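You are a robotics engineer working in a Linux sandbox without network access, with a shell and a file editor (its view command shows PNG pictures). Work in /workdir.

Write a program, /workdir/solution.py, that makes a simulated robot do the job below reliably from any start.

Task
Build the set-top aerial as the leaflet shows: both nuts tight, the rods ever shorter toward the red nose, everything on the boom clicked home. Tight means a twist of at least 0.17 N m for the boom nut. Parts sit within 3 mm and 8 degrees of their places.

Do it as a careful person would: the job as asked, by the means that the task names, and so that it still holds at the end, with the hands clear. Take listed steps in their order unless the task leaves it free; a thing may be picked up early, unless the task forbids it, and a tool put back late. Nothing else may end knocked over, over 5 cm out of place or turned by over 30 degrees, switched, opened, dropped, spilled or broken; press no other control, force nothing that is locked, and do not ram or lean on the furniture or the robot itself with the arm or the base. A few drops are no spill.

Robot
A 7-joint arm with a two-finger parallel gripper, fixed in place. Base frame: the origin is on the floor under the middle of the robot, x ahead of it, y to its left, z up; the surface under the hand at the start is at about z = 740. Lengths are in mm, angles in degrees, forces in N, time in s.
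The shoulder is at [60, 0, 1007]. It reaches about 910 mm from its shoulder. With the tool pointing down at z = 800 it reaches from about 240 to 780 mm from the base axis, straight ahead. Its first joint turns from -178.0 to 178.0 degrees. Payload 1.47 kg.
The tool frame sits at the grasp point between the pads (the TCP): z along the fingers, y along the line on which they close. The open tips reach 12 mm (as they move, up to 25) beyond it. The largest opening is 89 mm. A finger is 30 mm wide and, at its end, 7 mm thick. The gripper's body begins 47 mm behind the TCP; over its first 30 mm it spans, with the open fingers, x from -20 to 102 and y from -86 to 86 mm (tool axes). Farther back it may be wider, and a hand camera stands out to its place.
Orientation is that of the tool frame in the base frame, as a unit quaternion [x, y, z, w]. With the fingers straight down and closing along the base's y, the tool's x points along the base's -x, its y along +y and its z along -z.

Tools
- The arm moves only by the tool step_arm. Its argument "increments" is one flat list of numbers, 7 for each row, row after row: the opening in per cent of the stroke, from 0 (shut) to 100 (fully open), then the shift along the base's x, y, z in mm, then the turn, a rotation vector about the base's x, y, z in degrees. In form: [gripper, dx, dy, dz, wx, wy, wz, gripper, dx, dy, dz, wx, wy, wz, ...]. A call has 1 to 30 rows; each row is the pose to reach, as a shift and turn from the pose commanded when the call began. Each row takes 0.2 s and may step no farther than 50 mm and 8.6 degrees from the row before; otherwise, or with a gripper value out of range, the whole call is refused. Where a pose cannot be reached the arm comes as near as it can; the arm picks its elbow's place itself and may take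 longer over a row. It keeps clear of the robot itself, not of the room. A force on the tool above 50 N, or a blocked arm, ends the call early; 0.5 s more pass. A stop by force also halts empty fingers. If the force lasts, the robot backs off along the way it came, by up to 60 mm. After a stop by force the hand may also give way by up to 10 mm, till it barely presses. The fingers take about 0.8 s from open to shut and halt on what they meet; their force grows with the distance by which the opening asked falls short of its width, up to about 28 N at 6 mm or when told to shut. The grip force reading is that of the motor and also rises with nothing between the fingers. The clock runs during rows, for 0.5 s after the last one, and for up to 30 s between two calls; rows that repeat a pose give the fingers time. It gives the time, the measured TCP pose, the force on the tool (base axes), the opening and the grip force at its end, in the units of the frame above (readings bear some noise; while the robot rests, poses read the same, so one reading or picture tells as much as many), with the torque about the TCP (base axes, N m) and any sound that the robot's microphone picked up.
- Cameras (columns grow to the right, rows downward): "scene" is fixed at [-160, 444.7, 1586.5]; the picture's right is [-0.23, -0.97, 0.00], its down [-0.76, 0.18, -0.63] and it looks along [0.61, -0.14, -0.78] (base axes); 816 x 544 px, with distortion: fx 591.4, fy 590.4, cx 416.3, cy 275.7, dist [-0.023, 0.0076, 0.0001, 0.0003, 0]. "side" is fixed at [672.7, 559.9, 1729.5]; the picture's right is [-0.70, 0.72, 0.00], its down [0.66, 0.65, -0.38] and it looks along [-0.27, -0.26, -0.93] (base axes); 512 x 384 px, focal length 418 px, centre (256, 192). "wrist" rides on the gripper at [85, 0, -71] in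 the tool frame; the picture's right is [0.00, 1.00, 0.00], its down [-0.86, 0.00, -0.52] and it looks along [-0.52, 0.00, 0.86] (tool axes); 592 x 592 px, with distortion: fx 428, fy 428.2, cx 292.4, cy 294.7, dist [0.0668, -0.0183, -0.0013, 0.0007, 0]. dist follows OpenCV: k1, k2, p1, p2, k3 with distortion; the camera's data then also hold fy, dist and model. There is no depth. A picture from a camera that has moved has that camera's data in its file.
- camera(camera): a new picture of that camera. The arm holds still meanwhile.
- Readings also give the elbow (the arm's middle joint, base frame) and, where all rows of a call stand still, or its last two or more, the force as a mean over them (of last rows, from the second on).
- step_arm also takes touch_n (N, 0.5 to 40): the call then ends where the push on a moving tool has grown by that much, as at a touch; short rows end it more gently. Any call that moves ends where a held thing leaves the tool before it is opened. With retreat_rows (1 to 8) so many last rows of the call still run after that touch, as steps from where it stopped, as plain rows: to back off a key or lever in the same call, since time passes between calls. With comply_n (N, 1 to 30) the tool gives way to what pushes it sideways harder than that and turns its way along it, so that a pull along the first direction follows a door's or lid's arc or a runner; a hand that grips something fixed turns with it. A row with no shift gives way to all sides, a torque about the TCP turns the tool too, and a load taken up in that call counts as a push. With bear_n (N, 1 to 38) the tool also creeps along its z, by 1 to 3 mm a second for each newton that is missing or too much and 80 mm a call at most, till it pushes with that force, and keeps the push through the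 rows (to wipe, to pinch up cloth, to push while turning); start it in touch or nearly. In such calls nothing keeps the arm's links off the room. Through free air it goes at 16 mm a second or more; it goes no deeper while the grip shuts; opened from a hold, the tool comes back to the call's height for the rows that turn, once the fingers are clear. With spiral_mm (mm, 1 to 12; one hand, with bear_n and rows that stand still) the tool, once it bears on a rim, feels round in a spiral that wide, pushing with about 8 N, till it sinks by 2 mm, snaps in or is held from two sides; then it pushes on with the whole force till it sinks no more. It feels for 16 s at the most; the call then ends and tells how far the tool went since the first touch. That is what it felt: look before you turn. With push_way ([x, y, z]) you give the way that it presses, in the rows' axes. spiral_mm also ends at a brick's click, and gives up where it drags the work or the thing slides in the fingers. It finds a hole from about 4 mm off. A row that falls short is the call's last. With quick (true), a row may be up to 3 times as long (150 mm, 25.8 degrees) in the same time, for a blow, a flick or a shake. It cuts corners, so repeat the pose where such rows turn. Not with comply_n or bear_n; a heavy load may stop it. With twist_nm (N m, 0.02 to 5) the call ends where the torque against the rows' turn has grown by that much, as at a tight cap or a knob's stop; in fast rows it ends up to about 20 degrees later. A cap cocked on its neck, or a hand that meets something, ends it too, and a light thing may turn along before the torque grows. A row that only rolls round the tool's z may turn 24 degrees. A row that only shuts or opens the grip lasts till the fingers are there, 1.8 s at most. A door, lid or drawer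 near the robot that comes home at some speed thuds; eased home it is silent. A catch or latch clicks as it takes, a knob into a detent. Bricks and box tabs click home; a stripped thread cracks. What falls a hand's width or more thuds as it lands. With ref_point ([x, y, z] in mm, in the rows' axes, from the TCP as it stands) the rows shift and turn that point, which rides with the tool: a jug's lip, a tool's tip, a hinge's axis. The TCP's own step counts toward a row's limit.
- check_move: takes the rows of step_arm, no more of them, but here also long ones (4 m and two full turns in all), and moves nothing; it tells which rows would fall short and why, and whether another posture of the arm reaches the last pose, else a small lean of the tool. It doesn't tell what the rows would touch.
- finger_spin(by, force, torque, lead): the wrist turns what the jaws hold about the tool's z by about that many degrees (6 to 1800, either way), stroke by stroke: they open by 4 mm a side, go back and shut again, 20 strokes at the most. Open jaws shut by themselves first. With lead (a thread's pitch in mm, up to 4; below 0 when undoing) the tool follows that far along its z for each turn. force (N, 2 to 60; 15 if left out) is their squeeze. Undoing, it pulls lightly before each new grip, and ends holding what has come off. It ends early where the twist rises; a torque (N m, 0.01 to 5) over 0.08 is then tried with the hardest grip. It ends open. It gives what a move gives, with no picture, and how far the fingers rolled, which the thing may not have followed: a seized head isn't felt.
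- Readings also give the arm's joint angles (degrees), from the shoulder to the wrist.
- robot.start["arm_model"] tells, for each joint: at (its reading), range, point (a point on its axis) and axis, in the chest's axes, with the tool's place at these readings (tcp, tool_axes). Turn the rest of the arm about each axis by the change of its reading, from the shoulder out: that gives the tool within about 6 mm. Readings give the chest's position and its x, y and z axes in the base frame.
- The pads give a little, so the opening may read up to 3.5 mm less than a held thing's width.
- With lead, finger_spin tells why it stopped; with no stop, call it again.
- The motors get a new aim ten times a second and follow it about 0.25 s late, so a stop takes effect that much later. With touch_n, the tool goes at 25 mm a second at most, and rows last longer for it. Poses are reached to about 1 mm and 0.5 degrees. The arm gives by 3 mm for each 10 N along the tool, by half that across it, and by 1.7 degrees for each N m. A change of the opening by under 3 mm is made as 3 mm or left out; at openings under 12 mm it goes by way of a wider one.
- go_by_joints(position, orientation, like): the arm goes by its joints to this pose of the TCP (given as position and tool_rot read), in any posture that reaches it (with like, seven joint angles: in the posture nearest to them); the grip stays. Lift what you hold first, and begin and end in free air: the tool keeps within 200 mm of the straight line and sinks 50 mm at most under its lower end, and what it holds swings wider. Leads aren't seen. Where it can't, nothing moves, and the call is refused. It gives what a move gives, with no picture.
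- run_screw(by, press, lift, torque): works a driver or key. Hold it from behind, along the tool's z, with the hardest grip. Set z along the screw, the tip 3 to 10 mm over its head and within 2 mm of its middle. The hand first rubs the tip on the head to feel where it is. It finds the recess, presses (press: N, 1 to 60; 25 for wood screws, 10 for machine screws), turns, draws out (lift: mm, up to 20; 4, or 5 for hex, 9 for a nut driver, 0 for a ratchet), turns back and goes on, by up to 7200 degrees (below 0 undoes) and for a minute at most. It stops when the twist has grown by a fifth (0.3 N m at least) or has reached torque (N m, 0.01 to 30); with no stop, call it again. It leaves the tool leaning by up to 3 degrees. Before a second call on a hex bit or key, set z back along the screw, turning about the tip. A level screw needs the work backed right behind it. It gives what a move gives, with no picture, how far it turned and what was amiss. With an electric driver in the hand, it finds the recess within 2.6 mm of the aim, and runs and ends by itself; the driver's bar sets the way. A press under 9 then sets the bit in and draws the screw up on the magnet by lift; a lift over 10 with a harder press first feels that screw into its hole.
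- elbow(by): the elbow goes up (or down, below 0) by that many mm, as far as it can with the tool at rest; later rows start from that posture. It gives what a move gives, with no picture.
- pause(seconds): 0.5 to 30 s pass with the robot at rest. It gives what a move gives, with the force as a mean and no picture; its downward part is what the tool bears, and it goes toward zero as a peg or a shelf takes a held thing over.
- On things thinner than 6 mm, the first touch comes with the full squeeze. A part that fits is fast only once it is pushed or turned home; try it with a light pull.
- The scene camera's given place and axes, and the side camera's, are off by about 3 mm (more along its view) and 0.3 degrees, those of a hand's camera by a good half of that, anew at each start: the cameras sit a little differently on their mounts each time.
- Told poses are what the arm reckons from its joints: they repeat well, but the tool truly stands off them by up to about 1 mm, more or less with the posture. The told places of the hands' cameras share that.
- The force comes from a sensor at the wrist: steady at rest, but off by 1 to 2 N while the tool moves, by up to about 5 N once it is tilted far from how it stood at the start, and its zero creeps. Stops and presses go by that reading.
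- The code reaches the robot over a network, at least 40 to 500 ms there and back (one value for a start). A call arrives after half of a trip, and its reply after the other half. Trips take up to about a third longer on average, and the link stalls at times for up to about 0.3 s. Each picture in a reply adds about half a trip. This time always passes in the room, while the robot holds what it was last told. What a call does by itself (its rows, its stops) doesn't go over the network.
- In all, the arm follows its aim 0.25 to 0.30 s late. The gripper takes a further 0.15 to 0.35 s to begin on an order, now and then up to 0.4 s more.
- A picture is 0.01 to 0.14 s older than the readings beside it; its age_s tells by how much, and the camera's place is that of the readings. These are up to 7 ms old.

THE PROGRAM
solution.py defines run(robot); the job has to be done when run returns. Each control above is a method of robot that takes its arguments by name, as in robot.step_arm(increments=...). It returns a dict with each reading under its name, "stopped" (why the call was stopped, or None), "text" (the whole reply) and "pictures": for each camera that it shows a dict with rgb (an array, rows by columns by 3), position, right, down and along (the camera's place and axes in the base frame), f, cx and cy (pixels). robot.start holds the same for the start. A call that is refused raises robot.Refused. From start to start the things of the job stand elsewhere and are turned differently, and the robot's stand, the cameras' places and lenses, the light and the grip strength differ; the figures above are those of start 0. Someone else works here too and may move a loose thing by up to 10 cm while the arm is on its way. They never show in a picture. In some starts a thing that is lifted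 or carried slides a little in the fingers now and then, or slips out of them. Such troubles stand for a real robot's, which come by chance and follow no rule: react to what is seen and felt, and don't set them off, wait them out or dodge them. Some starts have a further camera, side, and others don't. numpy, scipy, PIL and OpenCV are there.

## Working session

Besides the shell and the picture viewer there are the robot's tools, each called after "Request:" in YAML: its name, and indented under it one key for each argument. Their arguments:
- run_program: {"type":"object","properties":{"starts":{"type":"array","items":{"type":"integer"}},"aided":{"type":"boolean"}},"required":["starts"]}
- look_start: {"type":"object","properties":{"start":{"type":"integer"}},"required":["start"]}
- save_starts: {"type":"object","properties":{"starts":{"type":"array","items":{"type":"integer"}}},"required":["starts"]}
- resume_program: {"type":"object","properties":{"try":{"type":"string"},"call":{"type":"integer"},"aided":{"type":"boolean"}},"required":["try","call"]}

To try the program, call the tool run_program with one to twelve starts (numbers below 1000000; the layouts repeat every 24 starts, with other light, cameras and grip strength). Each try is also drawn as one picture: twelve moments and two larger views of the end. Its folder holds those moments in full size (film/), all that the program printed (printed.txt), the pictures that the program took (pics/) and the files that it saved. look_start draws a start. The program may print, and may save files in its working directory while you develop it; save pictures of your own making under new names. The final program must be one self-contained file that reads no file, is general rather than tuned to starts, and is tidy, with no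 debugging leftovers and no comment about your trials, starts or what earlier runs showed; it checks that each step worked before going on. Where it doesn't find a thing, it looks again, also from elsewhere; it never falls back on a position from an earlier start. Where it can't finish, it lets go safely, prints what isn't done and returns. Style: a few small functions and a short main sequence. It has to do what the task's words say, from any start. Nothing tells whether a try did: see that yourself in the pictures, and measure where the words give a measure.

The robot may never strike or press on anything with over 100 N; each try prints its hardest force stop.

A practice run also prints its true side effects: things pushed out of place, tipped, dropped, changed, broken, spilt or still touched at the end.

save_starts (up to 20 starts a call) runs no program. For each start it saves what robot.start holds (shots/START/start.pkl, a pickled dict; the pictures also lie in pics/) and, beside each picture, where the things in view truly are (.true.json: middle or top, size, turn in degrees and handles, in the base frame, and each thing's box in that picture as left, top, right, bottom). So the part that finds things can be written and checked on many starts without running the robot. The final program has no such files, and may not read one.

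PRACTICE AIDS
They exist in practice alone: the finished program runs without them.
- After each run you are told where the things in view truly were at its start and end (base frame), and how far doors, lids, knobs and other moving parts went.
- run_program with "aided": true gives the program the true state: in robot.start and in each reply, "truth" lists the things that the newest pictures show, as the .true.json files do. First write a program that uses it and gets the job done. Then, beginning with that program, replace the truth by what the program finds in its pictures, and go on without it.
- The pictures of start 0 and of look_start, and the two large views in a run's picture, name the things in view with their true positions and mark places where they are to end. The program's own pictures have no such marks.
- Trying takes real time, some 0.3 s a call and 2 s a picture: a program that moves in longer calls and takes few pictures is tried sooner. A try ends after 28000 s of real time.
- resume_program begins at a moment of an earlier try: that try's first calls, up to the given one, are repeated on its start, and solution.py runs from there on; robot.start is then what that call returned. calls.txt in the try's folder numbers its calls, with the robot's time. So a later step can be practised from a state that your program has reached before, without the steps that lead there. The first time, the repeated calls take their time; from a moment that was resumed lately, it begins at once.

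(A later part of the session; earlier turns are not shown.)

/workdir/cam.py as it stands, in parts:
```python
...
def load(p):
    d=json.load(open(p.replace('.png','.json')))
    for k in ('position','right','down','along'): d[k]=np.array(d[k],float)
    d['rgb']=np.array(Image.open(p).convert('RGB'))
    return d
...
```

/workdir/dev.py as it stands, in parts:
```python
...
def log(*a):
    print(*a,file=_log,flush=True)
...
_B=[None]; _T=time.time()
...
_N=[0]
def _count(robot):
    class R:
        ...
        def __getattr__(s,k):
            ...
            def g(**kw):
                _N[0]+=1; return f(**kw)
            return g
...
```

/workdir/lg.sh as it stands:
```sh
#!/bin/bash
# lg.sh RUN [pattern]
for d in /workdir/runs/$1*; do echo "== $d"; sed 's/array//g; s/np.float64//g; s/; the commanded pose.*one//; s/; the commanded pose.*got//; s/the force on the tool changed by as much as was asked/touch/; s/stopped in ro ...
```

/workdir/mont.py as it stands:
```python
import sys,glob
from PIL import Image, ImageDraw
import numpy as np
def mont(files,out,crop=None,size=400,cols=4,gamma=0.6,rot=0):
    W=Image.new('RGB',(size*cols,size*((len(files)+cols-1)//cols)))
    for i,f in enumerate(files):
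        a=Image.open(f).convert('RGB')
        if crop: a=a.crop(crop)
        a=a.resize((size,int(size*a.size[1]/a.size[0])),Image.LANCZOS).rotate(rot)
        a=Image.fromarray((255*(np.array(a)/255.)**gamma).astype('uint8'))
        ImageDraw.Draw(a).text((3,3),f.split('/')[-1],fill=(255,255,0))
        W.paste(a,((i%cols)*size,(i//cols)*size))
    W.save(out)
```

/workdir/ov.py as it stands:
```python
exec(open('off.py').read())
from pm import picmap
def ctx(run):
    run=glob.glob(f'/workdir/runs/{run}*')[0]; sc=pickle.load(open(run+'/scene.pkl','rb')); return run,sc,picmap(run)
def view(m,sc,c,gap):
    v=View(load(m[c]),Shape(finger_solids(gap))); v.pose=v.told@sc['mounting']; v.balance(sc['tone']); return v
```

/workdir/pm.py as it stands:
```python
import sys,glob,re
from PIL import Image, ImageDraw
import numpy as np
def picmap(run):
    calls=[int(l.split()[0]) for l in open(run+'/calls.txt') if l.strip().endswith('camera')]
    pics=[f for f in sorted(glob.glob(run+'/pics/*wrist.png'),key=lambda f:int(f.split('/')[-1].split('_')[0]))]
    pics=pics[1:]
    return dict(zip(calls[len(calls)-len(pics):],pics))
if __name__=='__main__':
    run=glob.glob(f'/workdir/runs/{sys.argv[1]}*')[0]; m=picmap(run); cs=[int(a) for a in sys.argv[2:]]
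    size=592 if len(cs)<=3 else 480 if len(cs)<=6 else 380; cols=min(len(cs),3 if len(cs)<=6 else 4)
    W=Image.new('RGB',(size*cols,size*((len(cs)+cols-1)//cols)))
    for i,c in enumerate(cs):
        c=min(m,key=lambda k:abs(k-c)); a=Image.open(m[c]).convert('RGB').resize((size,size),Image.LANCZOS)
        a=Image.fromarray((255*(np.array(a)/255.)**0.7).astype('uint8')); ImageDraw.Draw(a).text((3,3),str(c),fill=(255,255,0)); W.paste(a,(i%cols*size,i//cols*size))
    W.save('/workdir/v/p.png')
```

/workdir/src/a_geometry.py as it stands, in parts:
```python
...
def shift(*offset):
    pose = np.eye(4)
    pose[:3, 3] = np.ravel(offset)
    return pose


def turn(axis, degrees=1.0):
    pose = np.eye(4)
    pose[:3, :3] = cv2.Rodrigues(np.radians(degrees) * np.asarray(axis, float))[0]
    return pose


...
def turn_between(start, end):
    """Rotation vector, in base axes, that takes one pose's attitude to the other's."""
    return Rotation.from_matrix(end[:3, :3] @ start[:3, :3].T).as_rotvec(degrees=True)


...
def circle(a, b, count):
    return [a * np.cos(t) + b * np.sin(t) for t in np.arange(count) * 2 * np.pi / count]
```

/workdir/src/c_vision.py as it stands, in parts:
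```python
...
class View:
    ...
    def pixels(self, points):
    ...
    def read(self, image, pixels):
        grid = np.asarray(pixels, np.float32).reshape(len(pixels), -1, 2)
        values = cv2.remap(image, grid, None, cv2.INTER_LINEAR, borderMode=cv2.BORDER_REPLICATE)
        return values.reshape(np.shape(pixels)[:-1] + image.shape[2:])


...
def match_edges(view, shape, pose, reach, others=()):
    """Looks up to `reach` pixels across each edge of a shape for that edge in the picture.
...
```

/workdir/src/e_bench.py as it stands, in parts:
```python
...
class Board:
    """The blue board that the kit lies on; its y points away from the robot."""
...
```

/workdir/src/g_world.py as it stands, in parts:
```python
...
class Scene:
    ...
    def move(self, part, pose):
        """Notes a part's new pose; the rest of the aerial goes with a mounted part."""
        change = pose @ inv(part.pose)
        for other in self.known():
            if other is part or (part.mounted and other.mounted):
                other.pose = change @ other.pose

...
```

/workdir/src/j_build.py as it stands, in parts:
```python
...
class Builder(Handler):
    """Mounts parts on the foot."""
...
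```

```bash
cd /workdir; ./lg.sh 014 | grep -v -E "detect.* True|miss" | cut -c1-170
```

```text
== /workdir/runs/014_start24
[77|25] board -0.19090833947007013
he [-1.29 1.31 -1.9 ] [0.1 0.12 -0.13] top 747.8090916605299 [358.50311279 161.22033691] 758
[88|30] sight pillar 0.91 [0.27 -0.1 0. ] [-0. -0. -0.2]
[94|33] gripped pillar 18.7 20 [-0.1 -0.3 0.4]
[103|40] hold pillar firm (0.91, ([0.59, -0.08, 0.01]), ([0., 0., -0.])) (0.91, ([0.38, -0.08, 0.59]), ([-0. , 0.9, -0. ]))
[103|40] sight foot 0.55 [-0.14 0.12 -0. ] [-0. -0. -0.08]
[110|45] lowered 67.2 [-0.21 0.12] [-0.1 0.2 0.4]
[117|47] lowered -0.1 [-0.22 0.26] [-0.3 0.3 0.8]
[117|47] home pillar [-0.22 0.26 0.1 ]
[121|50] sight pillar 0.94 [1. 0.04 1.19] [-0.16 -0.05 -0.01]
[121|50] done pillar []
[121|50] no way pillar u-79 v-144 z2 tilt90
[150|63] sight pillar 0.91 [-0.19 -0.11 0. ] [0. -0. -0.2]
[156|66] gripped pillar 19.7 20 [0.1 -0.1 -0.6]
[162|71] hold pillar firm (0.76, ([0.46, -0.06, 0.04]), ([-0., -0., -0.])) (0.73, ([0.02, -0.02, 0.91]), ([0. , 1.1, -0. ]))
[162|71] sight foot 0.59 [-0.12 -0.01 -0. ] [0. 0. 0.04]
[170|76] lowered 67.2 [0.32 0.11] [-0.2 0.4 0.5]
[171|77] lowered 67.2 [0.27 0.2 ] [-0.4 0.3 0.6]
[184|78] spiral row 5: it sank and bears again, or is held from two sides [-0.9, -1.4, -0.2]
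[185|79] lowered -0.2 [-1.07 0.12] [0. 0.1 0.4]
[185|79] home pillar [-1.07 0.12 0.22]
[188|82] sight pillar 0.96 [0.63 -0.03 1.27] [-0.18 -0.03 -0.02]
[188|82] done pillar []
[199|86] sight boom 0.8 [-0.06 0.34 -0. ] [0. 0. -0.02]
[205|89] gripped boom 19.9 20 [-0.3 -0.3 0.2]
[214|96] hold boom firm (0.72, ([0.84, -0.16, 0.06]), ([0., 0., 0.])) (0.92, ([-0.44, -0.11, -1.1 ]), ([-0. , 0.3, 0.1]))
[214|96] sight foot 0.77 [-0.08 -0.08 0. ] [0. 0. -0.39]
[223|101] lowered -0.2 [0.2 0.36] [0. 0. 0.6]
[223|101] home boom [0.2 0.36 0.25]
[226|104] sight boom 0.89 [-0.09 0.39 1.16] [-0.02 -0.05 0.24]
[226|104] done boom []
[232|108] sight nut 0.89 [-0.11 -0.08 0. ] [0. 0. -0.32]
[238|111] gripped nut 24.0 24 [-0.5 0.3 0.3]
[247|118] hold nut firm (0.82, ([0.52, -0.06, 0. ]), ([0., -0., 0.])) (0.82, ([1.84, -0.03, -1.15]), ([0. , 2.2, -0. ]))
[247|118] sight boom 0.85 [1.03 -0.09 0. ] [0. -0. 0.29]
[254|122] lowered 5.5 [0.04 0.4 ] [0.1 0.4 0.6]
[263|124] thread None [-2.2 0.3 2.6] [-0.6 0.5 -0.9]
[266|127] pull True [0.9 1.1 -5.3] 0.0
[267|128] home nut [0.57 1.16 -4.6 ]
[333|131] spin 900.0 None [391.5, 479.3, 843.9] []
[396|133] spin 900.0 None [391.6, 478.6, 846.4] []
[422|135] spin 121.0 the twist at the wrist rose to the torque asked for [391.8, 478.3, 846.3] []
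[423|137] sight nut 0.81 [-0.69 -0.1 -0.28] [0.06 -1.15 0.04]
[423|137] done nut []
[423|137] rearrange nut u145 v128 z4 tilt180 > 114 lean 0 66 ((25.0), (38.0)) [0. 0. -17.] [-56. -104. 767.]
[428|140] sight nut 0.41 [-4.47 -1.21 0. ] [-0. -0. 0.15]
[434|143] gripped nut 25.2 25.0 [-0.5 -0.1 -0.5]
[437|145] SETBACK nut it did not come away freely row 5: the held thing left the tool
[474|163] sight nut 0.81 [-0.15 -0.23 -0. ] [0. 0. 0.09]
[480|166] gripped nut 23.5 24 [-0.2 0. 0.5]
[490|173] hold nut firm (0.89, ([-0.09, -0.02, 0.03]), ([0., 0., -0.])) (0.96, ([0.13, -0. , 0.08]), ([-0. , 1.7, 0. ]))
[490|173] sight boom 0.72 [-0.14 -0.28 -0. ] [0. -0. 0.12]
[495|176] lowered 5.8 [0. -0.11] [0.2 -0.2 0.5]
[504|178] thread None [-1.5 1.8 2.8] [-0.3 1. -1.1]
[507|181] pull True [0.8 0.8 -5.1] 0.0
[508|182] home nut [0.55 0.78 -4.68]
[572|185] spin 900.0 None [548.2, 320.7, 844.0] []
[634|187] spin 900.0 None [548.0, 321.1, 845.9] []
[659|189] spin 105.0 the twist at the wrist rose to the torque asked for [548.5, 320.8, 846.2] []
[661|191] sight nut 0.78 [-0.94 -0.24 -0.03] [0. -0.64 -0.01]
[661|191] done nut []
[661|191] rearrange box u-182 v-14 z12 tilt90 > 90 lean 0 0 ((33.6), (40.6)) [-16. 0. 25.] [-46. -128. 760.]
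[666|194] sight box 0.6 [-0.32 -0.16 0. ] [-0. -0. -0.39]
[672|197] gripped box 34.1 33.6 [-0.3 0.5 0.2]
[684|204] set down box [-0.4 0.4 -0.1] row 2: touch
[709|214] rearrange box u-48 v-103 z12 tilt90 > 8 lean 15 67 ((33.6), (46.6)) [-21. -0. 30.] [-52. -103. 749.]
[715|217] sight box 0.74 [-1.07 -0.6 -0. ] [-0. -0. -0.14]
[721|220] gripped box 34.1 33.6 [-0.5 -0.1 0.2]
[735|227] set down box [-0.6 -0.4 -1.1] None
[775|243] sight box 0.69 [-0.62 0.43 0. ] [0. -0. 0.33]
[781|246] gripped box 34.1 33.6 [0.3 -0.3 0.2]
[795|254] hold box firm (0.51, ([-0.87, -0.12, -0.03]), ([-0., 0., 0.])) (0.72, ([-1.46, -0.13, 1.44]), ([-0. , 1.1, 0. ]))
[795|254] sight boom 0.83 [0.28 -0.18 0. ] [-0. 0. -0.11]
[802|258] lowered 1.3 [0.01 0.08] [0.8 -0.3 0.5]
[810|264] pressed ['snap'] [-1.8 -3.1 22.6] [368.6 501.4 847.5]
[812|265] home box [0.57 0.22 0.46]
[815|268] sight box 0.7 [-0.26 0.15 1.15] [-0.06 -0.91 0.02]
[815|268] done box ['snap']
[821|271] sight lid 0.81 [-0.91 0.34 0. ] [-0. 0. -0.56]
[827|274] gripped lid 24.0 24 [0.2 0.3 -0.3]
[833|279] hold lid firm (0.66, ([0.77, 0.2 , 0.05]), ([-0., 0., 0.])) (0.76, ([0.2 , -0.08, 0.45]), ([-0. , 1.9, 0. ]))
[833|279] sight box 0.87 [-0.67 0.46 -0. ] [-0. -0. -0.44]
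[837|281] lowered 2.0 [0.27 0.2 ] [0.5 -0.5 0.5]
[841|284] pressed ['snap'] [-1.3 -2.7 11.2] [368.9 500.6 864.2]
[842|285] home lid [0.56 -0.09 -0.66]
[846|288] sight lid 0.78 [-0.33 -0.56 -0.31] [-0.02 0.22 0.06]
[846|288] done lid ['snap']
[853|291] sight reflector 0.74 [0.56 -0.73 -0. ] [0. -0. -0.02]
[859|294] gripped reflector 6.5 6.8 [-0.6 0.1 -0.1]
[870|300] hold reflector firm (0.73, ([0.06, -0.09, -0.03]), ([-0., 0., -0.])) (0.76, ([0.99, -0.06, -0.17]), ([-0. , 0.8, -0. ]))
[870|300] sight boom 0.58 [0.86 0.57 0. ] [0. 0. 0.37]
[878|305] lowered 8.8 [-0.75 -0.34] [0.6 -0.6 -0.4]
[880|306] lowered 5.2 [-0.33 0.37] [-0.9 -1.8 0.4]
[897|307] spiral None [-2.5, -2.6, -0.3]
[899|308] lowered 0.8 [-4. -0.47] [-0.1 0. 0.6]
[904|312] pressed ['snap'] [-0.4 -0.7 14.9] [343.8 520.8 862.2]
[905|313] home reflector [-3.58 -0.47 0.76]
[908|316] sight reflector 0.74 [-1.16 -1.42 -0.62] [-0.03 -0.18 0.91]
[908|316] done reflector ['snap']
[920|322] sight rod 260 0.84 [0.26 0.71 0. ] [0. -0. -0.14]
[926|325] gripped rod 260 18.0 18 [-0. -0.6 0.6]
[938|332] hold rod 260 firm (0.68, ([-0.01, -0.27, 0. ]), ([0., 0., 0.])) (0.71, ([0.16, -0.25, -0.05]), ([0. , 0.5, -0. ]))
[938|332] sight boom 0.44 [-0.49 -0.87 0. ] [-0. 0. 0.43]
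[940|334] hold rod 260 firm (0.7, ([0.01, 0.03, 0. ]), ([0., 0., 0.])) (0.7, ([0.23, 0.04, -0.09]), ([0. , 0.6, -0. ]))
[940|334] sight boom 0.46 [0. 0.34 0. ] [-0. 0. 0.08]
[948|339] lowered 1.2 [0.19 -0.24] [0.3 -0.5 0.7]
[952|343] pressed ['snap'] [-3. -2.9 16.2] [412.1 455.9 847.2]
[954|344] home rod 260 [-0.09 -0.66 0.09]
[958|347] sight rod 260 0.83 [0.08 -0.2 -0.32] [-0.22 0.19 0.38]
[958|347] done rod 260 ['snap']
[958|347] rearrange rod 240 u-223 v17 z18 tilt0 > 0 lean 20 20 (6.8, 19.8) [7. 34. 36.] [-1. -103. 748.]
[971|353] sight rod 240 0.76 [1.04 0.25 0.01] [0. -0. 0.]
[977|356] gripped rod 240 6.7 6.8 [0.1 0. 0.2]
[995|364] set down rod 240 [-0. 0.1 -0.1] row 2: touch
[1004|370] sight rod 240 0.81 [0.39 -1.3 -0. ] [0. -0. 0.42]
[1010|373] gripped rod 240 18.0 18 [-0.5 -0.1 -0.2]
[1019|379] hold rod 240 firm (0.68, ([-0.41, -0.03, 0. ]), ([0. , 0.1, 0. ])) (0.69, ([-0.36, -0.06, -0.01]), ([0. , 0.3, 0. ]))
[1019|379] sight boom 0.54 [0.18 -0.15 0. ] [-0. 0. -0.03]
[1026|384] lowered 1.2 [0.32 -0.23] [0.4 -0.6 0.5]
[1031|388] pressed ['snap'] [-2. -1.2 15.4] [434.7 433.2 846.7]
[1033|389] home rod 240 [0.18 -0.66 -0.11]
[1036|392] sight rod 240 0.84 [-0.4 0.07 -0.23] [-0.33 0.2 0.1 ]
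[1036|392] done rod 240 ['snap']
[1048|398] sight rod 220 0.07 [0.81 1.76 0. ] [0. -0. 0.]
[1050|399] SETBACK rod 220 the rod 220 is not where it should be None
[1086|414] sight rod 220 0.83 [-0.48 -0.1 0. ] [-0. 0. 0.11]
[1092|417] gripped rod 220 18.0 18 [0.1 0.5 -0.2]
[1103|423] hold rod 220 firm (0.64, ([-0.2 , 0.01, -0.07]), ([0. , -0.1, -0. ])) (0.7, ([0.06, 0.01, -0.44]), ([0. , -0.3, -0. ]))
[1103|423] sight boom 0.58 [-0.18 0.35 0. ] [-0. 0. 0.04]
[1111|428] lowered 1.0 [0.03 -0.78] [0.5 -0.3 0.4]
[1116|432] pressed ['snap'] [-1.7 -1.9 16.2] [457.5 410.9 846.6]
[1118|433] home rod 220 [-0.69 -0.22 0.12]
[1121|436] sight rod 220 0.83 [0.01 -0.3 0.12] [-0.19 0.12 -0.3 ]
[1121|436] done rod 220 ['snap', 'pop', 'snap']
[1121|436] SETBACK rod 220 it has not stayed on its seat None
[1125|440] sight rod 220 0.82 [-0.02 -0.39 0. ] [-0. 0. -0.29]
[1131|443] gripped rod 220 18.0 18 [-0.3 -0. 0.8]
[1132|444] lowered 0.0 [-0.29 0.26] [-0.1 0.6 0.2]
[1146|455] pressed [] [-2.6 -3.1 36.5] [457.2 410.6 841.2]
[1155|461] pull False [0.85 -1.09 -0.03] 4.7000000000000455
[1160|466] hold rod 220 slid (0.23, ([0.01, 0.18, -0.01]), ([0., -0., 0.])) (0.71, ([-1.02, -0.01, -6.04]), ([0. , -1.6, -0.1]))
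[1160|466] sight boom 0.52 [0.24 0.16 0. ] [-0. 0. -0.04]
[1162|468] hold rod 220 firm (0.72, ([0.01, -0.01, -0.01]), ([0., -0., -0.])) (0.73, ([0.12, -0. , -0.14]), ([0. , -0. , -0.1]))
[1162|468] sight boom 0.56 [-0.08 -0.22 0. ] [-0. 0. 0.03]
[1170|473] lowered 1.2 [0.38 -0.26] [0.4 -0.2 0.9]
[1175|477] pressed ['snap'] [-2.7 -1.6 16. ] [457.5 410.6 841.4]
[1177|478] home rod 220 [-0.15 -0.19 0.15]
[1180|481] sight rod 220 0.82 [0.2 -0.42 -0. ] [-0.21 0.18 -0.01]
[1180|481] done rod 220 ['snap', 'pop', 'snap']
[1180|481] SETBACK rod 220 it has not stayed on its seat None
[1184|485] sight rod 220 0.8 [0.28 -0.03 0. ] [-0. 0. -0.04]
[1190|488] gripped rod 220 18.0 18 [-0.8 0.2 0.2]
[1191|489] lowered 0.0 [0.17 0.22] [-1.8 0.2 0.8]
[1204|499] pressed [] [-1.5 -1.6 32.8] [457.4 410.7 841.2]
[1213|506] pull True [2.09 3.32 -3.64] 0.0
[1218|510] sight rod 220 0.8 [0.46 -0.34 0.03] [-0.32 0.18 -0.02]
[1218|510] done rod 220 []
[1230|516] sight rod 200 0.88 [1.49 0.57 0. ] [0. -0. -0.02]
[1236|519] gripped rod 200 18.0 18 [-1.5 0.7 0.4]
[1249|526] hold rod 200 firm (0.64, ([-0.22, -0.07, -0.04]), ([-0. , -0.1, -0. ])) (0.68, ([-0.45, -0.02, 0.24]), ([0. , -0.4, -0.1]))
[1249|526] sight boom 0.55 [0.36 -0.22 0. ] [-0. 0. 0.02]
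[1254|529] lowered 0.9 [0.51 -0.46] [0.2 -0.2 0.9]
[1259|533] pressed ['snap'] [-1.4 -0.6 15.2] [481.1 388.8 846.9]
[1261|534] home rod 200 [-0.06 -0.61 0.26]
[1264|537] sight rod 200 0.84 [0.12 -0.15 0.03] [-0.23 0.23 -0.11]
[1264|537] done rod 200 ['snap']
[1264|537] rearrange rod 180 u204 v3 z9 tilt90 > 15 lean 20 55 (6.8, 13.8) [22. 34. 26.] [207. -105. 750.]
[1278|543] sight rod 180 0.81 [0.48 0.72 0. ] [0. -0. 0.04]
[1284|546] gripped rod 180 6.7 6.8 [-0.2 0.2 0.1]
[1302|555] set down rod 180 [0.1 0.4 0.1] row 2: touch
[1331|568] sight rod 180 0.77 [-0.24 0.15 0. ] [-0. 0. 0.14]
[1337|571] gripped rod 180 18.0 18 [-0.2 0. 0.3]
[1347|578] hold rod 180 firm (0.68, ([-0.54, -0.01, -0.3 ]), ([0. , -0.2, 0. ])) (0.71, ([-0.53, -0.03, -0.52]), ([0. , -0.2, 0. ]))
[1347|578] sight boom 0.57 [0.15 0.45 0. ] [-0. 0. -0.12]
[1351|580] lowered 9.5 [0.53 0.05] [0.8 -0.5 0. ]
[1352|581] lowered 9.4 [0.46 0.12] [0.5 -0.7 0.3]
[1356|582] spiral row 5: it sank and bears again, or is held from two sides [-0.6, -0.6, -8.3]
[1357|583] lowered 1.1 [-0.13 0.11] [0.4 -0.5 0.7]
[1362|587] pressed ['snap'] [-0.7 -1.2 15.4] [503.8 366.2 846.5]
[1364|588] home rod 180 [-0.14 -0.31 0.29]
[1368|591] sight rod 180 0.85 [0.22 -0.23 0.21] [-0.06 -0.05 0. ]
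[1368|591] done rod 180 ['snap', 'pop']
[1368|591] SETBACK rod 180 it has not stayed on its seat None
[1373|596] sight rod 180 0.85 [0.24 -0.31 -0. ] [-0. 0. 0.05]
[1378|599] gripped rod 180 18.0 18 [-0.5 0.3 1.3]
[1380|600] lowered -0.0 [-0.12 0.32] [0.4 0. 5.6]
[1388|607] pressed [] [-3. -3.8 32.2] [503.4 365.7 847.6]
[1392|609] pull True [2.67 3.38 -3.71] 0.0
[1396|613] sight rod 180 0.83 [0.17 -0.2 0.33] [-0.16 -0. 0.05]
[1396|613] done rod 180 []
[1409|619] sight rod 160 0.84 [1.92 0.35 0. ] [0. -0. 0.01]
[1415|622] gripped rod 160 18.0 18 [-0.6 -0.7 -0.4]
[1429|630] hold rod 160 firm (0.66, ([0.21, -0.07, -0.12]), ([0. , -0.1, 0. ])) (0.68, ([0.38, -0.08, -0.4 ]), ([0. , 0.1, 0.1]))
[1429|630] sight boom 0.63 [0.85 -0.96 0. ] [-0. -0. 0.03]
[1438|635] lowered 1.1 [0.36 -1.04] [-1.4 0. 1.4]
[1444|640] pressed ['snap'] [-3.3 -1.1 20.1] [526.8 344. 846.1]
[1445|641] home rod 160 [-0.13 -1.68 0.17]
[1449|644] sight rod 160 0.81 [-0.54 0.58 0.03] [-0.15 0.17 -0.09]
[1449|644] done rod 160 ['snap']
[1456|648] sight rod 140 0.79 [0.66 0.17 0. ] [-0. 0. -0.06]
[1463|651] gripped rod 140 18.0 18 [1. -1.1 -0.4]
[1474|658] hold rod 140 firm (0.61, ([0.06, -0. , -0.11]), ([0. , -0.1, -0. ])) (0.64, ([0.54, -0.05, -0.74]), ([0. , -0.1, -0. ]))
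[1474|658] sight boom 0.41 [-0.95 0.32 -0. ] [0. 0. 0.36]
[1479|660] lowered 1.2 [0.18 -0.44] [0.2 -0.5 1.3]
[1485|665] pressed ['snap'] [-1.9 -1.4 18.2] [571.9 298.6 846.5]
[1486|666] home rod 140 [-0.39 -0.73 -0.22]
[1491|669] sight rod 140 0.81 [-0.23 -0.28 -0.3 ] [-0.16 0.24 -0.07]
[1491|669] done rod 140 ['snap']
[1503|675] sight rod 120 0.87 [0.09 0.84 -0. ] [-0. 0. -0.06]
[1509|678] gripped rod 120 18.0 18 [0. 0.2 -0.4]
[1523|685] hold rod 120 firm (0.61, ([-0.13, -0.11, -0.07]), ([0. , -0.1, -0. ])) (0.62, ([-0.12, -0.15, -0.2 ]), ([0. , -0.3, -0. ]))
[1523|685] sight boom 0.43 [0.49 1.36 -0. ] [0. 0. -0.71]
[1528|687] lowered 1.1 [0.69 0.23] [0.2 -0.5 1.2]
[1534|692] pressed ['snap'] [-2.5 -1. 19. ] [595. 276.3 846.3]
[1536|693] home rod 120 [0.69 -0.19 0.02]
[1540|696] sight rod 120 0.78 [0.83 -0. 0.07] [-0.17 0.34 0.06]
[1540|696] done rod 120 ['snap', 'pop']
[1540|696] SETBACK rod 120 it has not stayed on its seat None
[1544|700] sight rod 120 0.78 [0.96 0.07 0. ] [-0. 0. 0.03]
[1549|703] gripped rod 120 18.0 18 [-0.7 0.1 1.2]
[1550|704] lowered 0.0 [0.72 0.63] [-1. -1.4 5.9]
[1562|713] pressed [] [-2.8 -1.5 34.3] [594.7 275.8 847.4]
[1564|714] pull True [2.95 1.62 -3.23] 0.0
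[1568|718] sight rod 120 0.79 [1.27 0.14 -0.21] [-0.22 0.28 0.12]
[1568|718] done rod 120 []
real 1025.223556280136
```

View /workdir/runs/014_start24/film.png

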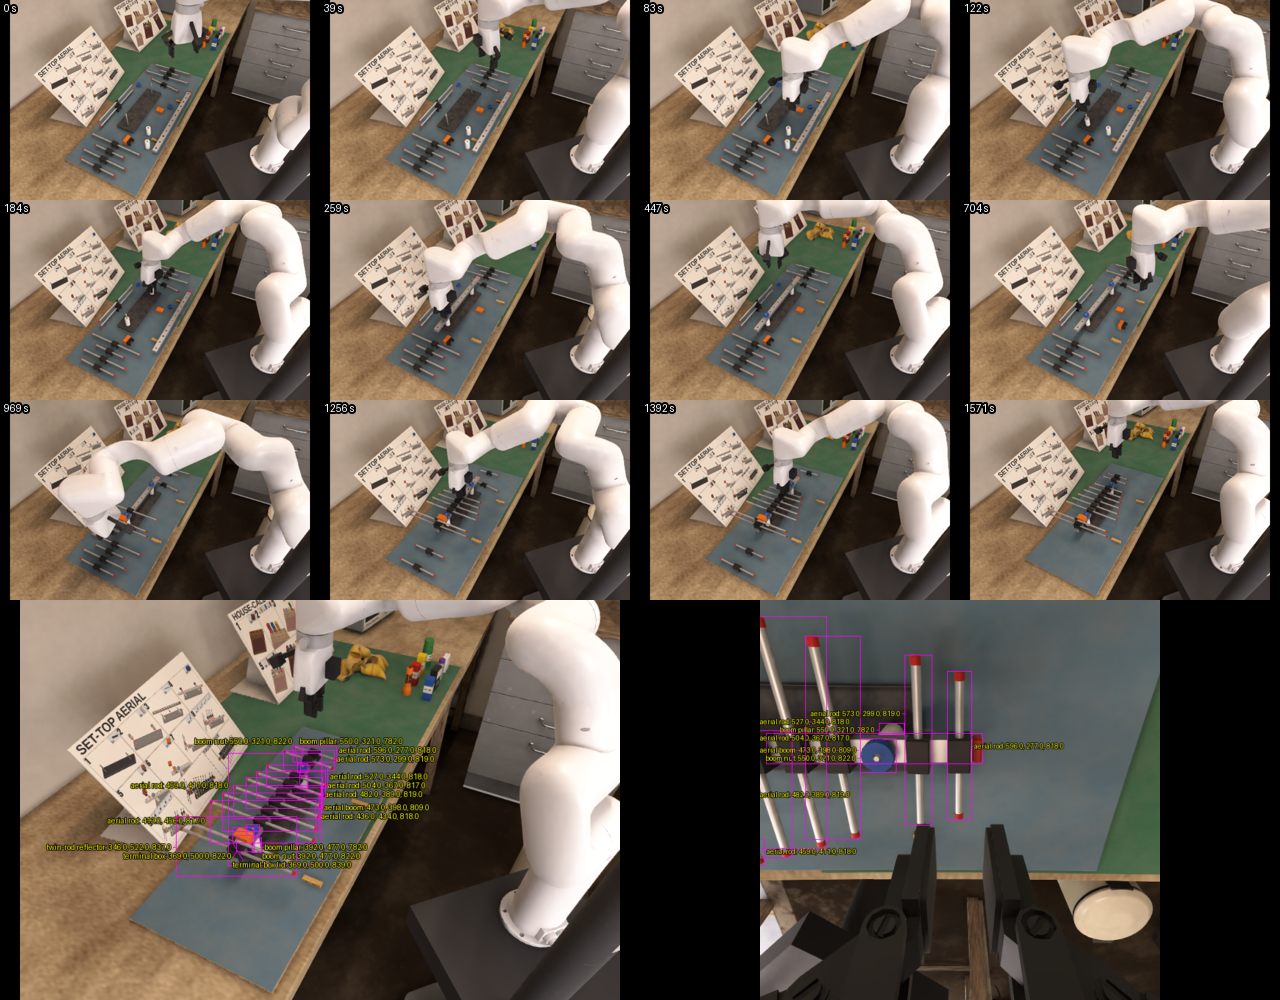

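```bash
cd /workdir; python3 - <<'E'
s=open('dev.py').read()
s=s.replace("""                _N[0]+=1; return f(**kw)""","""                _N[0]+=1; r=f(**kw)
                if r.get('heard') or VERB[0]: log(f"  <{_N[0]} {k}>",r.get('heard',''),r.get('position'),r.get('mean force',r.get('force')),r.get('wrist_torque'),r.get('finger_gap'),r.get('stopped') or '')
                return r""")
s=s.replace("_N=[0]","_N=[0]; VERB=[0]")
open('dev.py','w').write(s)
E
cat > exp.py <<'E'
exec(open('/workdir/dev.py').read())
def resumed(robot,k,run):
    st=pickle.load(open(f'/workdir/shots/{k}/start.pkl','rb')); R=_count(robot); R.start=dict(robot.start,arm_model=st['arm_model'])
    sc=pickle.load(open(glob.glob(f'/workdir/runs/{run}*/scene.pkl')[0],'rb'))
    R0=type('R0',(),{'start':st}); b=Builder(R0); b.arm.robot=R; b.arm.reading=R.start; b.arm.aim=pose_of(R.start); _B[0]=b
    S=b.scene; S.board=Board.__new__(Board); S.board.__dict__=sc['board']; S.fixtures=sc['fixtures']; S.mounting=sc['mounting']; S.tone=sc['tone']
    for p,(n,T,f) in zip(S.parts,sc['parts']): p.pose=T; p.flat=f
    return b
E
cat > solution.py <<'E'
exec(open('/workdir/exp.py').read())
def run(robot):
    b=resumed(robot,0,'014'); arm=b.arm; VERB[0]=1; arm.opening=0
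    def pic():
        arm.robot.camera(camera='wrist')
    pic()
    arm.rows([arm.aim]*3)
    arm.fingers(21.5); pic()
    for k in range(6):
        arm.move(shift(Z*2)@arm.aim)
    pic()
E
sed -n '425,437p;580,591p' runs/014_start24/calls.txt | tr '\n' ';'
```

```text
425 1106.9 s step_arm;426 1108.0 s step_arm;427 1109.0 s step_arm;428 1111.2 s step_arm;429 1112.4 s step_arm;430 1113.7 s step_arm;431 1114.9 s step_arm;432 1116.2 s step_arm;433 1117.7 s step_arm;434 1119.3 s step_arm;435 1121.0 s step_arm;436 1121.2 s camera;437 1122.7 s step_arm;580 1350.7 s step_arm;581 1352.0 s step_arm;582 1355.6 s step_arm;583 1356.9 s step_arm;584 1358.2 s step_arm;585 1359.4 s step_arm;586 1360.7 s step_arm;587 1361.9 s step_arm;588 1364.1 s step_arm;589 1366.0 s step_arm;590 1367.6 s step_arm;591 1367.9 s camera;
```

Request:
resume_program:
  try: "runs/014_start24"
  call: 433
  aided: true

```text
start 24: the program ran to its end; ended at 1129 s after 11 calls; force stops 0; side effects: none; picture: runs/015_start24/film.png
truly, at the start (base frame, mm): aerial boom middle [358.0, 275.0, 763.0], turned -45.0 degrees; boom pillar middle [261.0, 426.0, 768.0], turned 43.0 degrees; boom pillar middle [324.0, 404.0, 768.0], turned 44.0 degrees; boom nut middle [642.0, 367.0, 754.0], turned -160.0 degrees; boom nut middle [438.0, 264.0, 754.0], turned -132.0 degrees; aerial rod middle [647.0, 209.0, 760.0], turned -45.0 degrees; aerial rod middle [306.0, 550.0, 760.0], turned -45.0 degrees; aerial rod middle [701.0, 155.0, 760.0], turned -45.0 degrees; aerial rod middle [252.0, 603.0, 760.0], turned -45.0 degrees; aerial rod middle [594.0, 242.0, 757.0], turned -57.0 degrees; aerial rod middle [225.0, 630.0, 760.0], turned -45.0 degrees; aerial rod middle [279.0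, 576.0, 760.0], turned -45.0 degrees; aerial rod middle [674.0, 182.0, 760.0], turned -45.0 degrees; twin-rod reflector middle [505.0, 499.0, 779.0], turned 45.0 degrees; terminal box middle [307.0, 493.0, 760.0], turned -138.0 degrees; terminal box lid middle [433.0, 317.0, 755.0], turned -45.0 degrees
truly, at the end (base frame, mm): aerial boom middle [472.0, 398.0, 809.0], turned -45.0 degrees; boom pillar middle [391.0, 477.0, 782.0], turned -31.0 degrees; boom pillar middle [549.0, 321.0, 782.0], turned -6.0 degrees; boom nut middle [549.0, 321.0, 822.0], turned -135.0 degrees; boom nut middle [391.0, 477.0, 822.0], turned -125.0 degrees; aerial rod middle [412.0, 456.0, 817.0], turned 135.0 degrees; aerial rod middle [435.0, 434.0, 818.0], turned 135.0 degrees; aerial rod middle [458.0, 411.0, 817.0], turned -45.0 degrees; aerial rod middle [253.0, 604.0, 760.0], turned -45.0 degrees; aerial rod middle [594.0, 242.0, 757.0], turned -56.0 degrees; aerial rod middle [226.0, 630.0, 760.0], turned -45.0 degrees; aerial rod middle [279.0, 577.0, 760.0], turned -45.0 degrees; aerial rod middle [674.0, 182.0, 760.0], turned -45.0 degrees; twin-rod reflector middle [345.0, 522.0, 837.0], turned -44.0 degrees; terminal box middle [368.0, 500.0, 822.0], turned -45.0 degrees; terminal box lid middle [368.0, 500.0, 839.0], turned -45.0 degrees
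```

```bash
cd /workdir; ./lg.sh 015; ls runs/015*/pics; python3 - <<'E'
from mont import mont
import glob
mont(sorted(glob.glob('runs/015_start24/pics/*wrist.png'))[-3:],'v/p.png',crop=(130,260,460,590),size=520,cols=3)
E
```

```text
== /workdir/runs/015_start24
 <1 camera> None None None None 
 <2 step_arm> [457.6, 411.0, 846.3] [0.56, -0.33, -0.04] [0.02, 0.11, 0.04] 18.0 
 <3 step_arm> snap [458.4, 410.0, 846.3] [2.04, -0.9, -0.15] [0.02, 0.03, 0.03] 20.4 
 <4 camera> None None None None 
 <5 step_arm> [458.1, 409.8, 846.6] [3.5, -0.3, -2.5] [-0.01, 0.01, 0.03] 20.4 
 <6 step_arm> [457.5, 410.9, 850.4] [0.7, -0.4, 0.0] [0.04, 0.11, 0.04] 20.9 
 <7 step_arm> [457.6, 410.9, 852.5] [0.6, -0.4, -0.1] [0.04, 0.09, 0.03] 20.9 
 <8 step_arm> [457.6, 410.9, 854.6] [0.6, -0.4, 0.0] [0.04, 0.1, 0.03] 20.9 
 <9 step_arm> [457.9, 410.6, 856.7] [0.6, -0.3, 0.1] [0.04, 0.09, 0.03] 20.9 
 <10 step_arm> [457.8, 410.9, 858.7] [0.5, -0.5, -0.1] [0.06, 0.08, 0.03] 20.9 
 <11 camera> None None None None 
481_wrist.json
481_wrist.png
484_wrist.json
484_wrist.png
491_wrist.json
491_wrist.png
```

View /workdir/v/p.png

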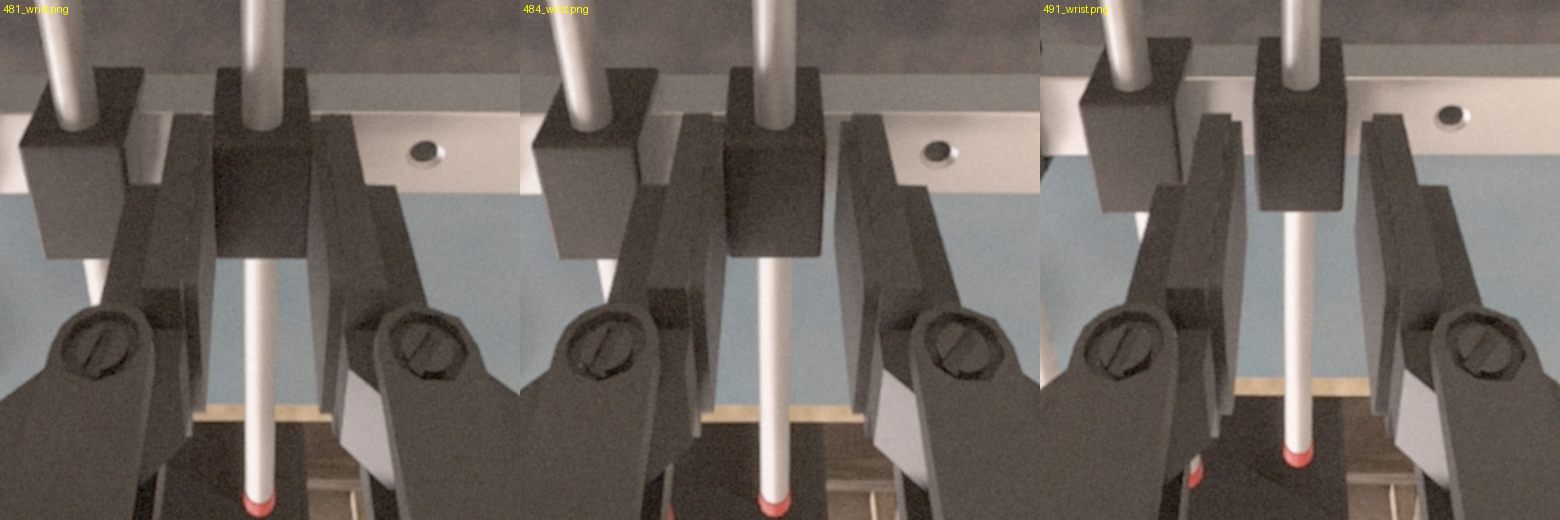

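```bash
cd /workdir; ./lg.sh 014 detect | head -32 | tr '\n' ';' | sed 's/detect //g'; cat > t1.py <<'E'
exec(open('ov.py').read())
run,sc,m=ctx('014')
ims=[]
B=shift(472,398.3,747.8+54)@turn(Z,-45)
for c,gap in ((300,6.5),(685,18),(332,18)):
    v=view(m,sc,c,gap); sh=SHAPES['boom']
    T,s=fit(sh,B,[v],ON_FLOOR,(3,2,1.5,1.5)); print(s,(T-B)[:3,3].round(2),turn_between(B,T).round(2))
    im=(255*(v.rgb/255)**.7).astype('uint8').copy(); mm=match_edges(v,sh,T,2)
    for p,a in zip(v.pixels(mm[0]),mm[4]): cv2.circle(im,tuple(int(x) for x in p.round()),1,(0,255,0) if a==a else (255,255,0),-1)
    ims.append(im)
Image.fromarray(np.hstack(ims)).save('v/p.png')
E
OPENBLAS_NUM_THREADS=1 python3 t1.py
```

```text
== /workdir/runs/014_start24;[52|22] foot 0.55 True u-1 v27 z7 tilt0;[52|22] boom 0.58 True u5 v-141 z15 tilt0;[52|22] reflector 0.56 True u-46 v121 z20 tilt0;[52|22] rod 260 0.6 True u259 v17 z18 tilt0;[52|22] rod 240 0.61 True u-222 v17 z18 tilt0;[52|22] rod 220 0.69 True u335 v17 z18 tilt0;[52|22] rod 200 0.58 True u-299 v17 z18 tilt0;[52|22] rod 180 0.59 True u203 v2 z9 tilt90;[52|22] rod 160 0.58 True u-337 v17 z18 tilt0;[52|22] rod 140 0.59 True u-261 v16 z18 tilt0;[52|22] rod 120 0.73 True u297 v17 z18 tilt0;[52|22] box 0.56 True u-182 v-14 z12 tilt90;[52|22] lid 0.64 True u32 v-58 z10 tilt0;[52|22] nut 0.64 True u144 v126 z4 tilt180;[52|22] nut 0.56 True u72 v-92 z8 tilt0;[52|22] pillar 0.77 True u-167 v-102 z20 tilt0;[52|22] pillar 0.75 True u-79 v-144 z2 tilt90;[145|60] pillar 0.9 True u-107 v-73 z20 tilt0;[468|160] nut 0.8 True u145 v124 z8 tilt0;[709|214] box 0.65 True u-48 v-103 z12 tilt90;[766|240] box 0.69 True u-51 v-104 z25 tilt0;[1080|411] rod 220 0.81 True u325 v46 z18 tilt0;[1327|565] rod 180 0.77 True u209 v-105 z18 tilt0;0.4889210761040765 [-1.61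  0.87  0.  ] [ 0.    0.   -0.01]
0.1317737898837848 [-0.03  0.53  0.  ] [-0.   -0.   -0.04]
0.1327432136216933 [-1.85 -0.16 -0.  ] [-0.  -0.  -0.3]
```

View /workdir/v/p.png

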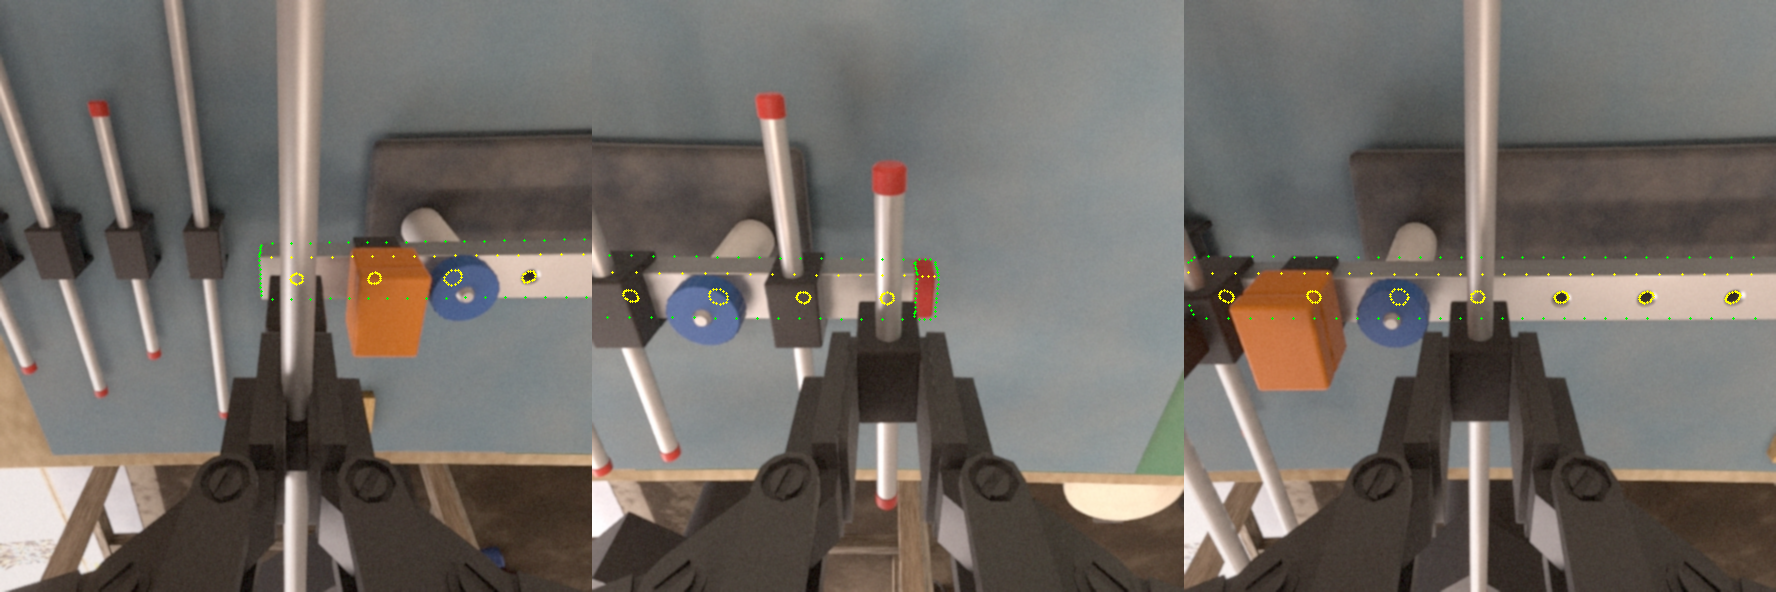

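```bash
cd /workdir; ./lg.sh 014 miss | sed 's/miss//' | head -44 | paste - - | cut -c1-150
```

```text
== /workdir/runs/014_start24	[106|41]  [0.28 0.62 0. 0.03 -0.08 0.3 ]
[107|42]  [0.48 -0.48 0. 0.03 -0.09 -0.12]	[108|43]  [0.48 -0.28 0. 0.03 -0.09 -0.12]
[165|72]  [-0.33 0.14 0. 0.17 0.27 0.29]	[166|73]  [-0.53 0.24 0. -0.07 -0.15 0.29]
[167|74]  [0.67 -0.16 0. 0.04 -0.12 -0.18]	[216|97]  [0.58 -0.2 0. 0.02 0.08 -0.27]
[217|98]  [-0.22 0.3 0. -0.02 -0.02 0.24]	[218|99]  [-0.22 0.3 0. -0.02 -0.02 0.24]
[250|119]  [-0.05 0.53 0. 0.05 -0.34 -0.3 ]	[251|120]  [0.35 0.03 0. 0.05 -0.34 -0.3 ]
[252|121]  [-0.15 -0.07 0. 0.21 0.15 0.17]	[492|174]  [0.43 0.1 0. -0.12 -0.01 0.16]
[493|175]  [0.33 -0.1 0. -0.23 0.01 -0.31]	[798|255]  [0.65 -0.16 0. -0.04 -0.11 0.13]
[799|256]  [-0.55 0.14 0. -0.19 -0.17 0.13]	[800|257]  [-0.35 0.04 0. -0.04 -0.11 0.13]
[836|280]  [-0.23 0.15 0. 0.03 -0.09 -0.36]	[873|301]  [-0.23 0.09 0. 0.06 0.17 0.35]
[874|302]  [0.17 -0.21 0. -0.02 -0.24 -0.22]	[875|303]  [0.57 -0.11 0. 0.17 0.21 -0.11]
[942|335]  [-0.16 0.5 0. 0.19 0.11 0.06]	[943|336]  [-0.26 0.6 0. 0.08 0.06 0.16]
[944|337]  [0.64 -0.7 0. 0.14 0.21 0.06]	[1021|380]  [0.95 -0.19 0. -0.26 -0.31 0.39]
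[1022|381]  [0.55 -0.19 0. -0.08 0.14 -0.12]	[1023|382]  [-0.75 0.11 0. 0.48 0. -0.12]
[1105|424]  [-0.56 -0.07 0. 0.2 -0.05 -0.24]	[1107|425]  [0.44 -0.47 0. 0.1 -0.09 -0.24]
[1108|426]  [-0.26 0.73 0. -0.35 0.09 0.27]	[1165|469]  [-1.06 -0.03 0. 0.14 0.33 0.07]
[1166|470]  [0.74 0.57 0. 0.18 0.22 -0.08]	[1167|471]  [-0.06 -0.53 0. 0.1 -0.18 -0.08]
[1251|527]  [0.07 -0.08 0. -0.05 -0.04 -0.34]	[1252|528]  [0.07 -0.18 0. -0.05 -0.04 0.06]
[1349|579]  [-0.08 -0.42 0. 0.2 0.01 0.06]	[1432|631]  [-0.51 -0.69 0. 0.15 -0. -0. ]
[1433|632]  [-0.01 0.51 0. 0.09 -0.15 -0. ]	[1434|633]  [0.89 -0.09 0. -0.36 0.03 -0. ]
[1476|659]  [-0.1 -0.14 0. 0.08 -0.35 -0.07]	[1526|686]  [-0.25 -0.02 0. 0.07 -0.07 -0.01]
```

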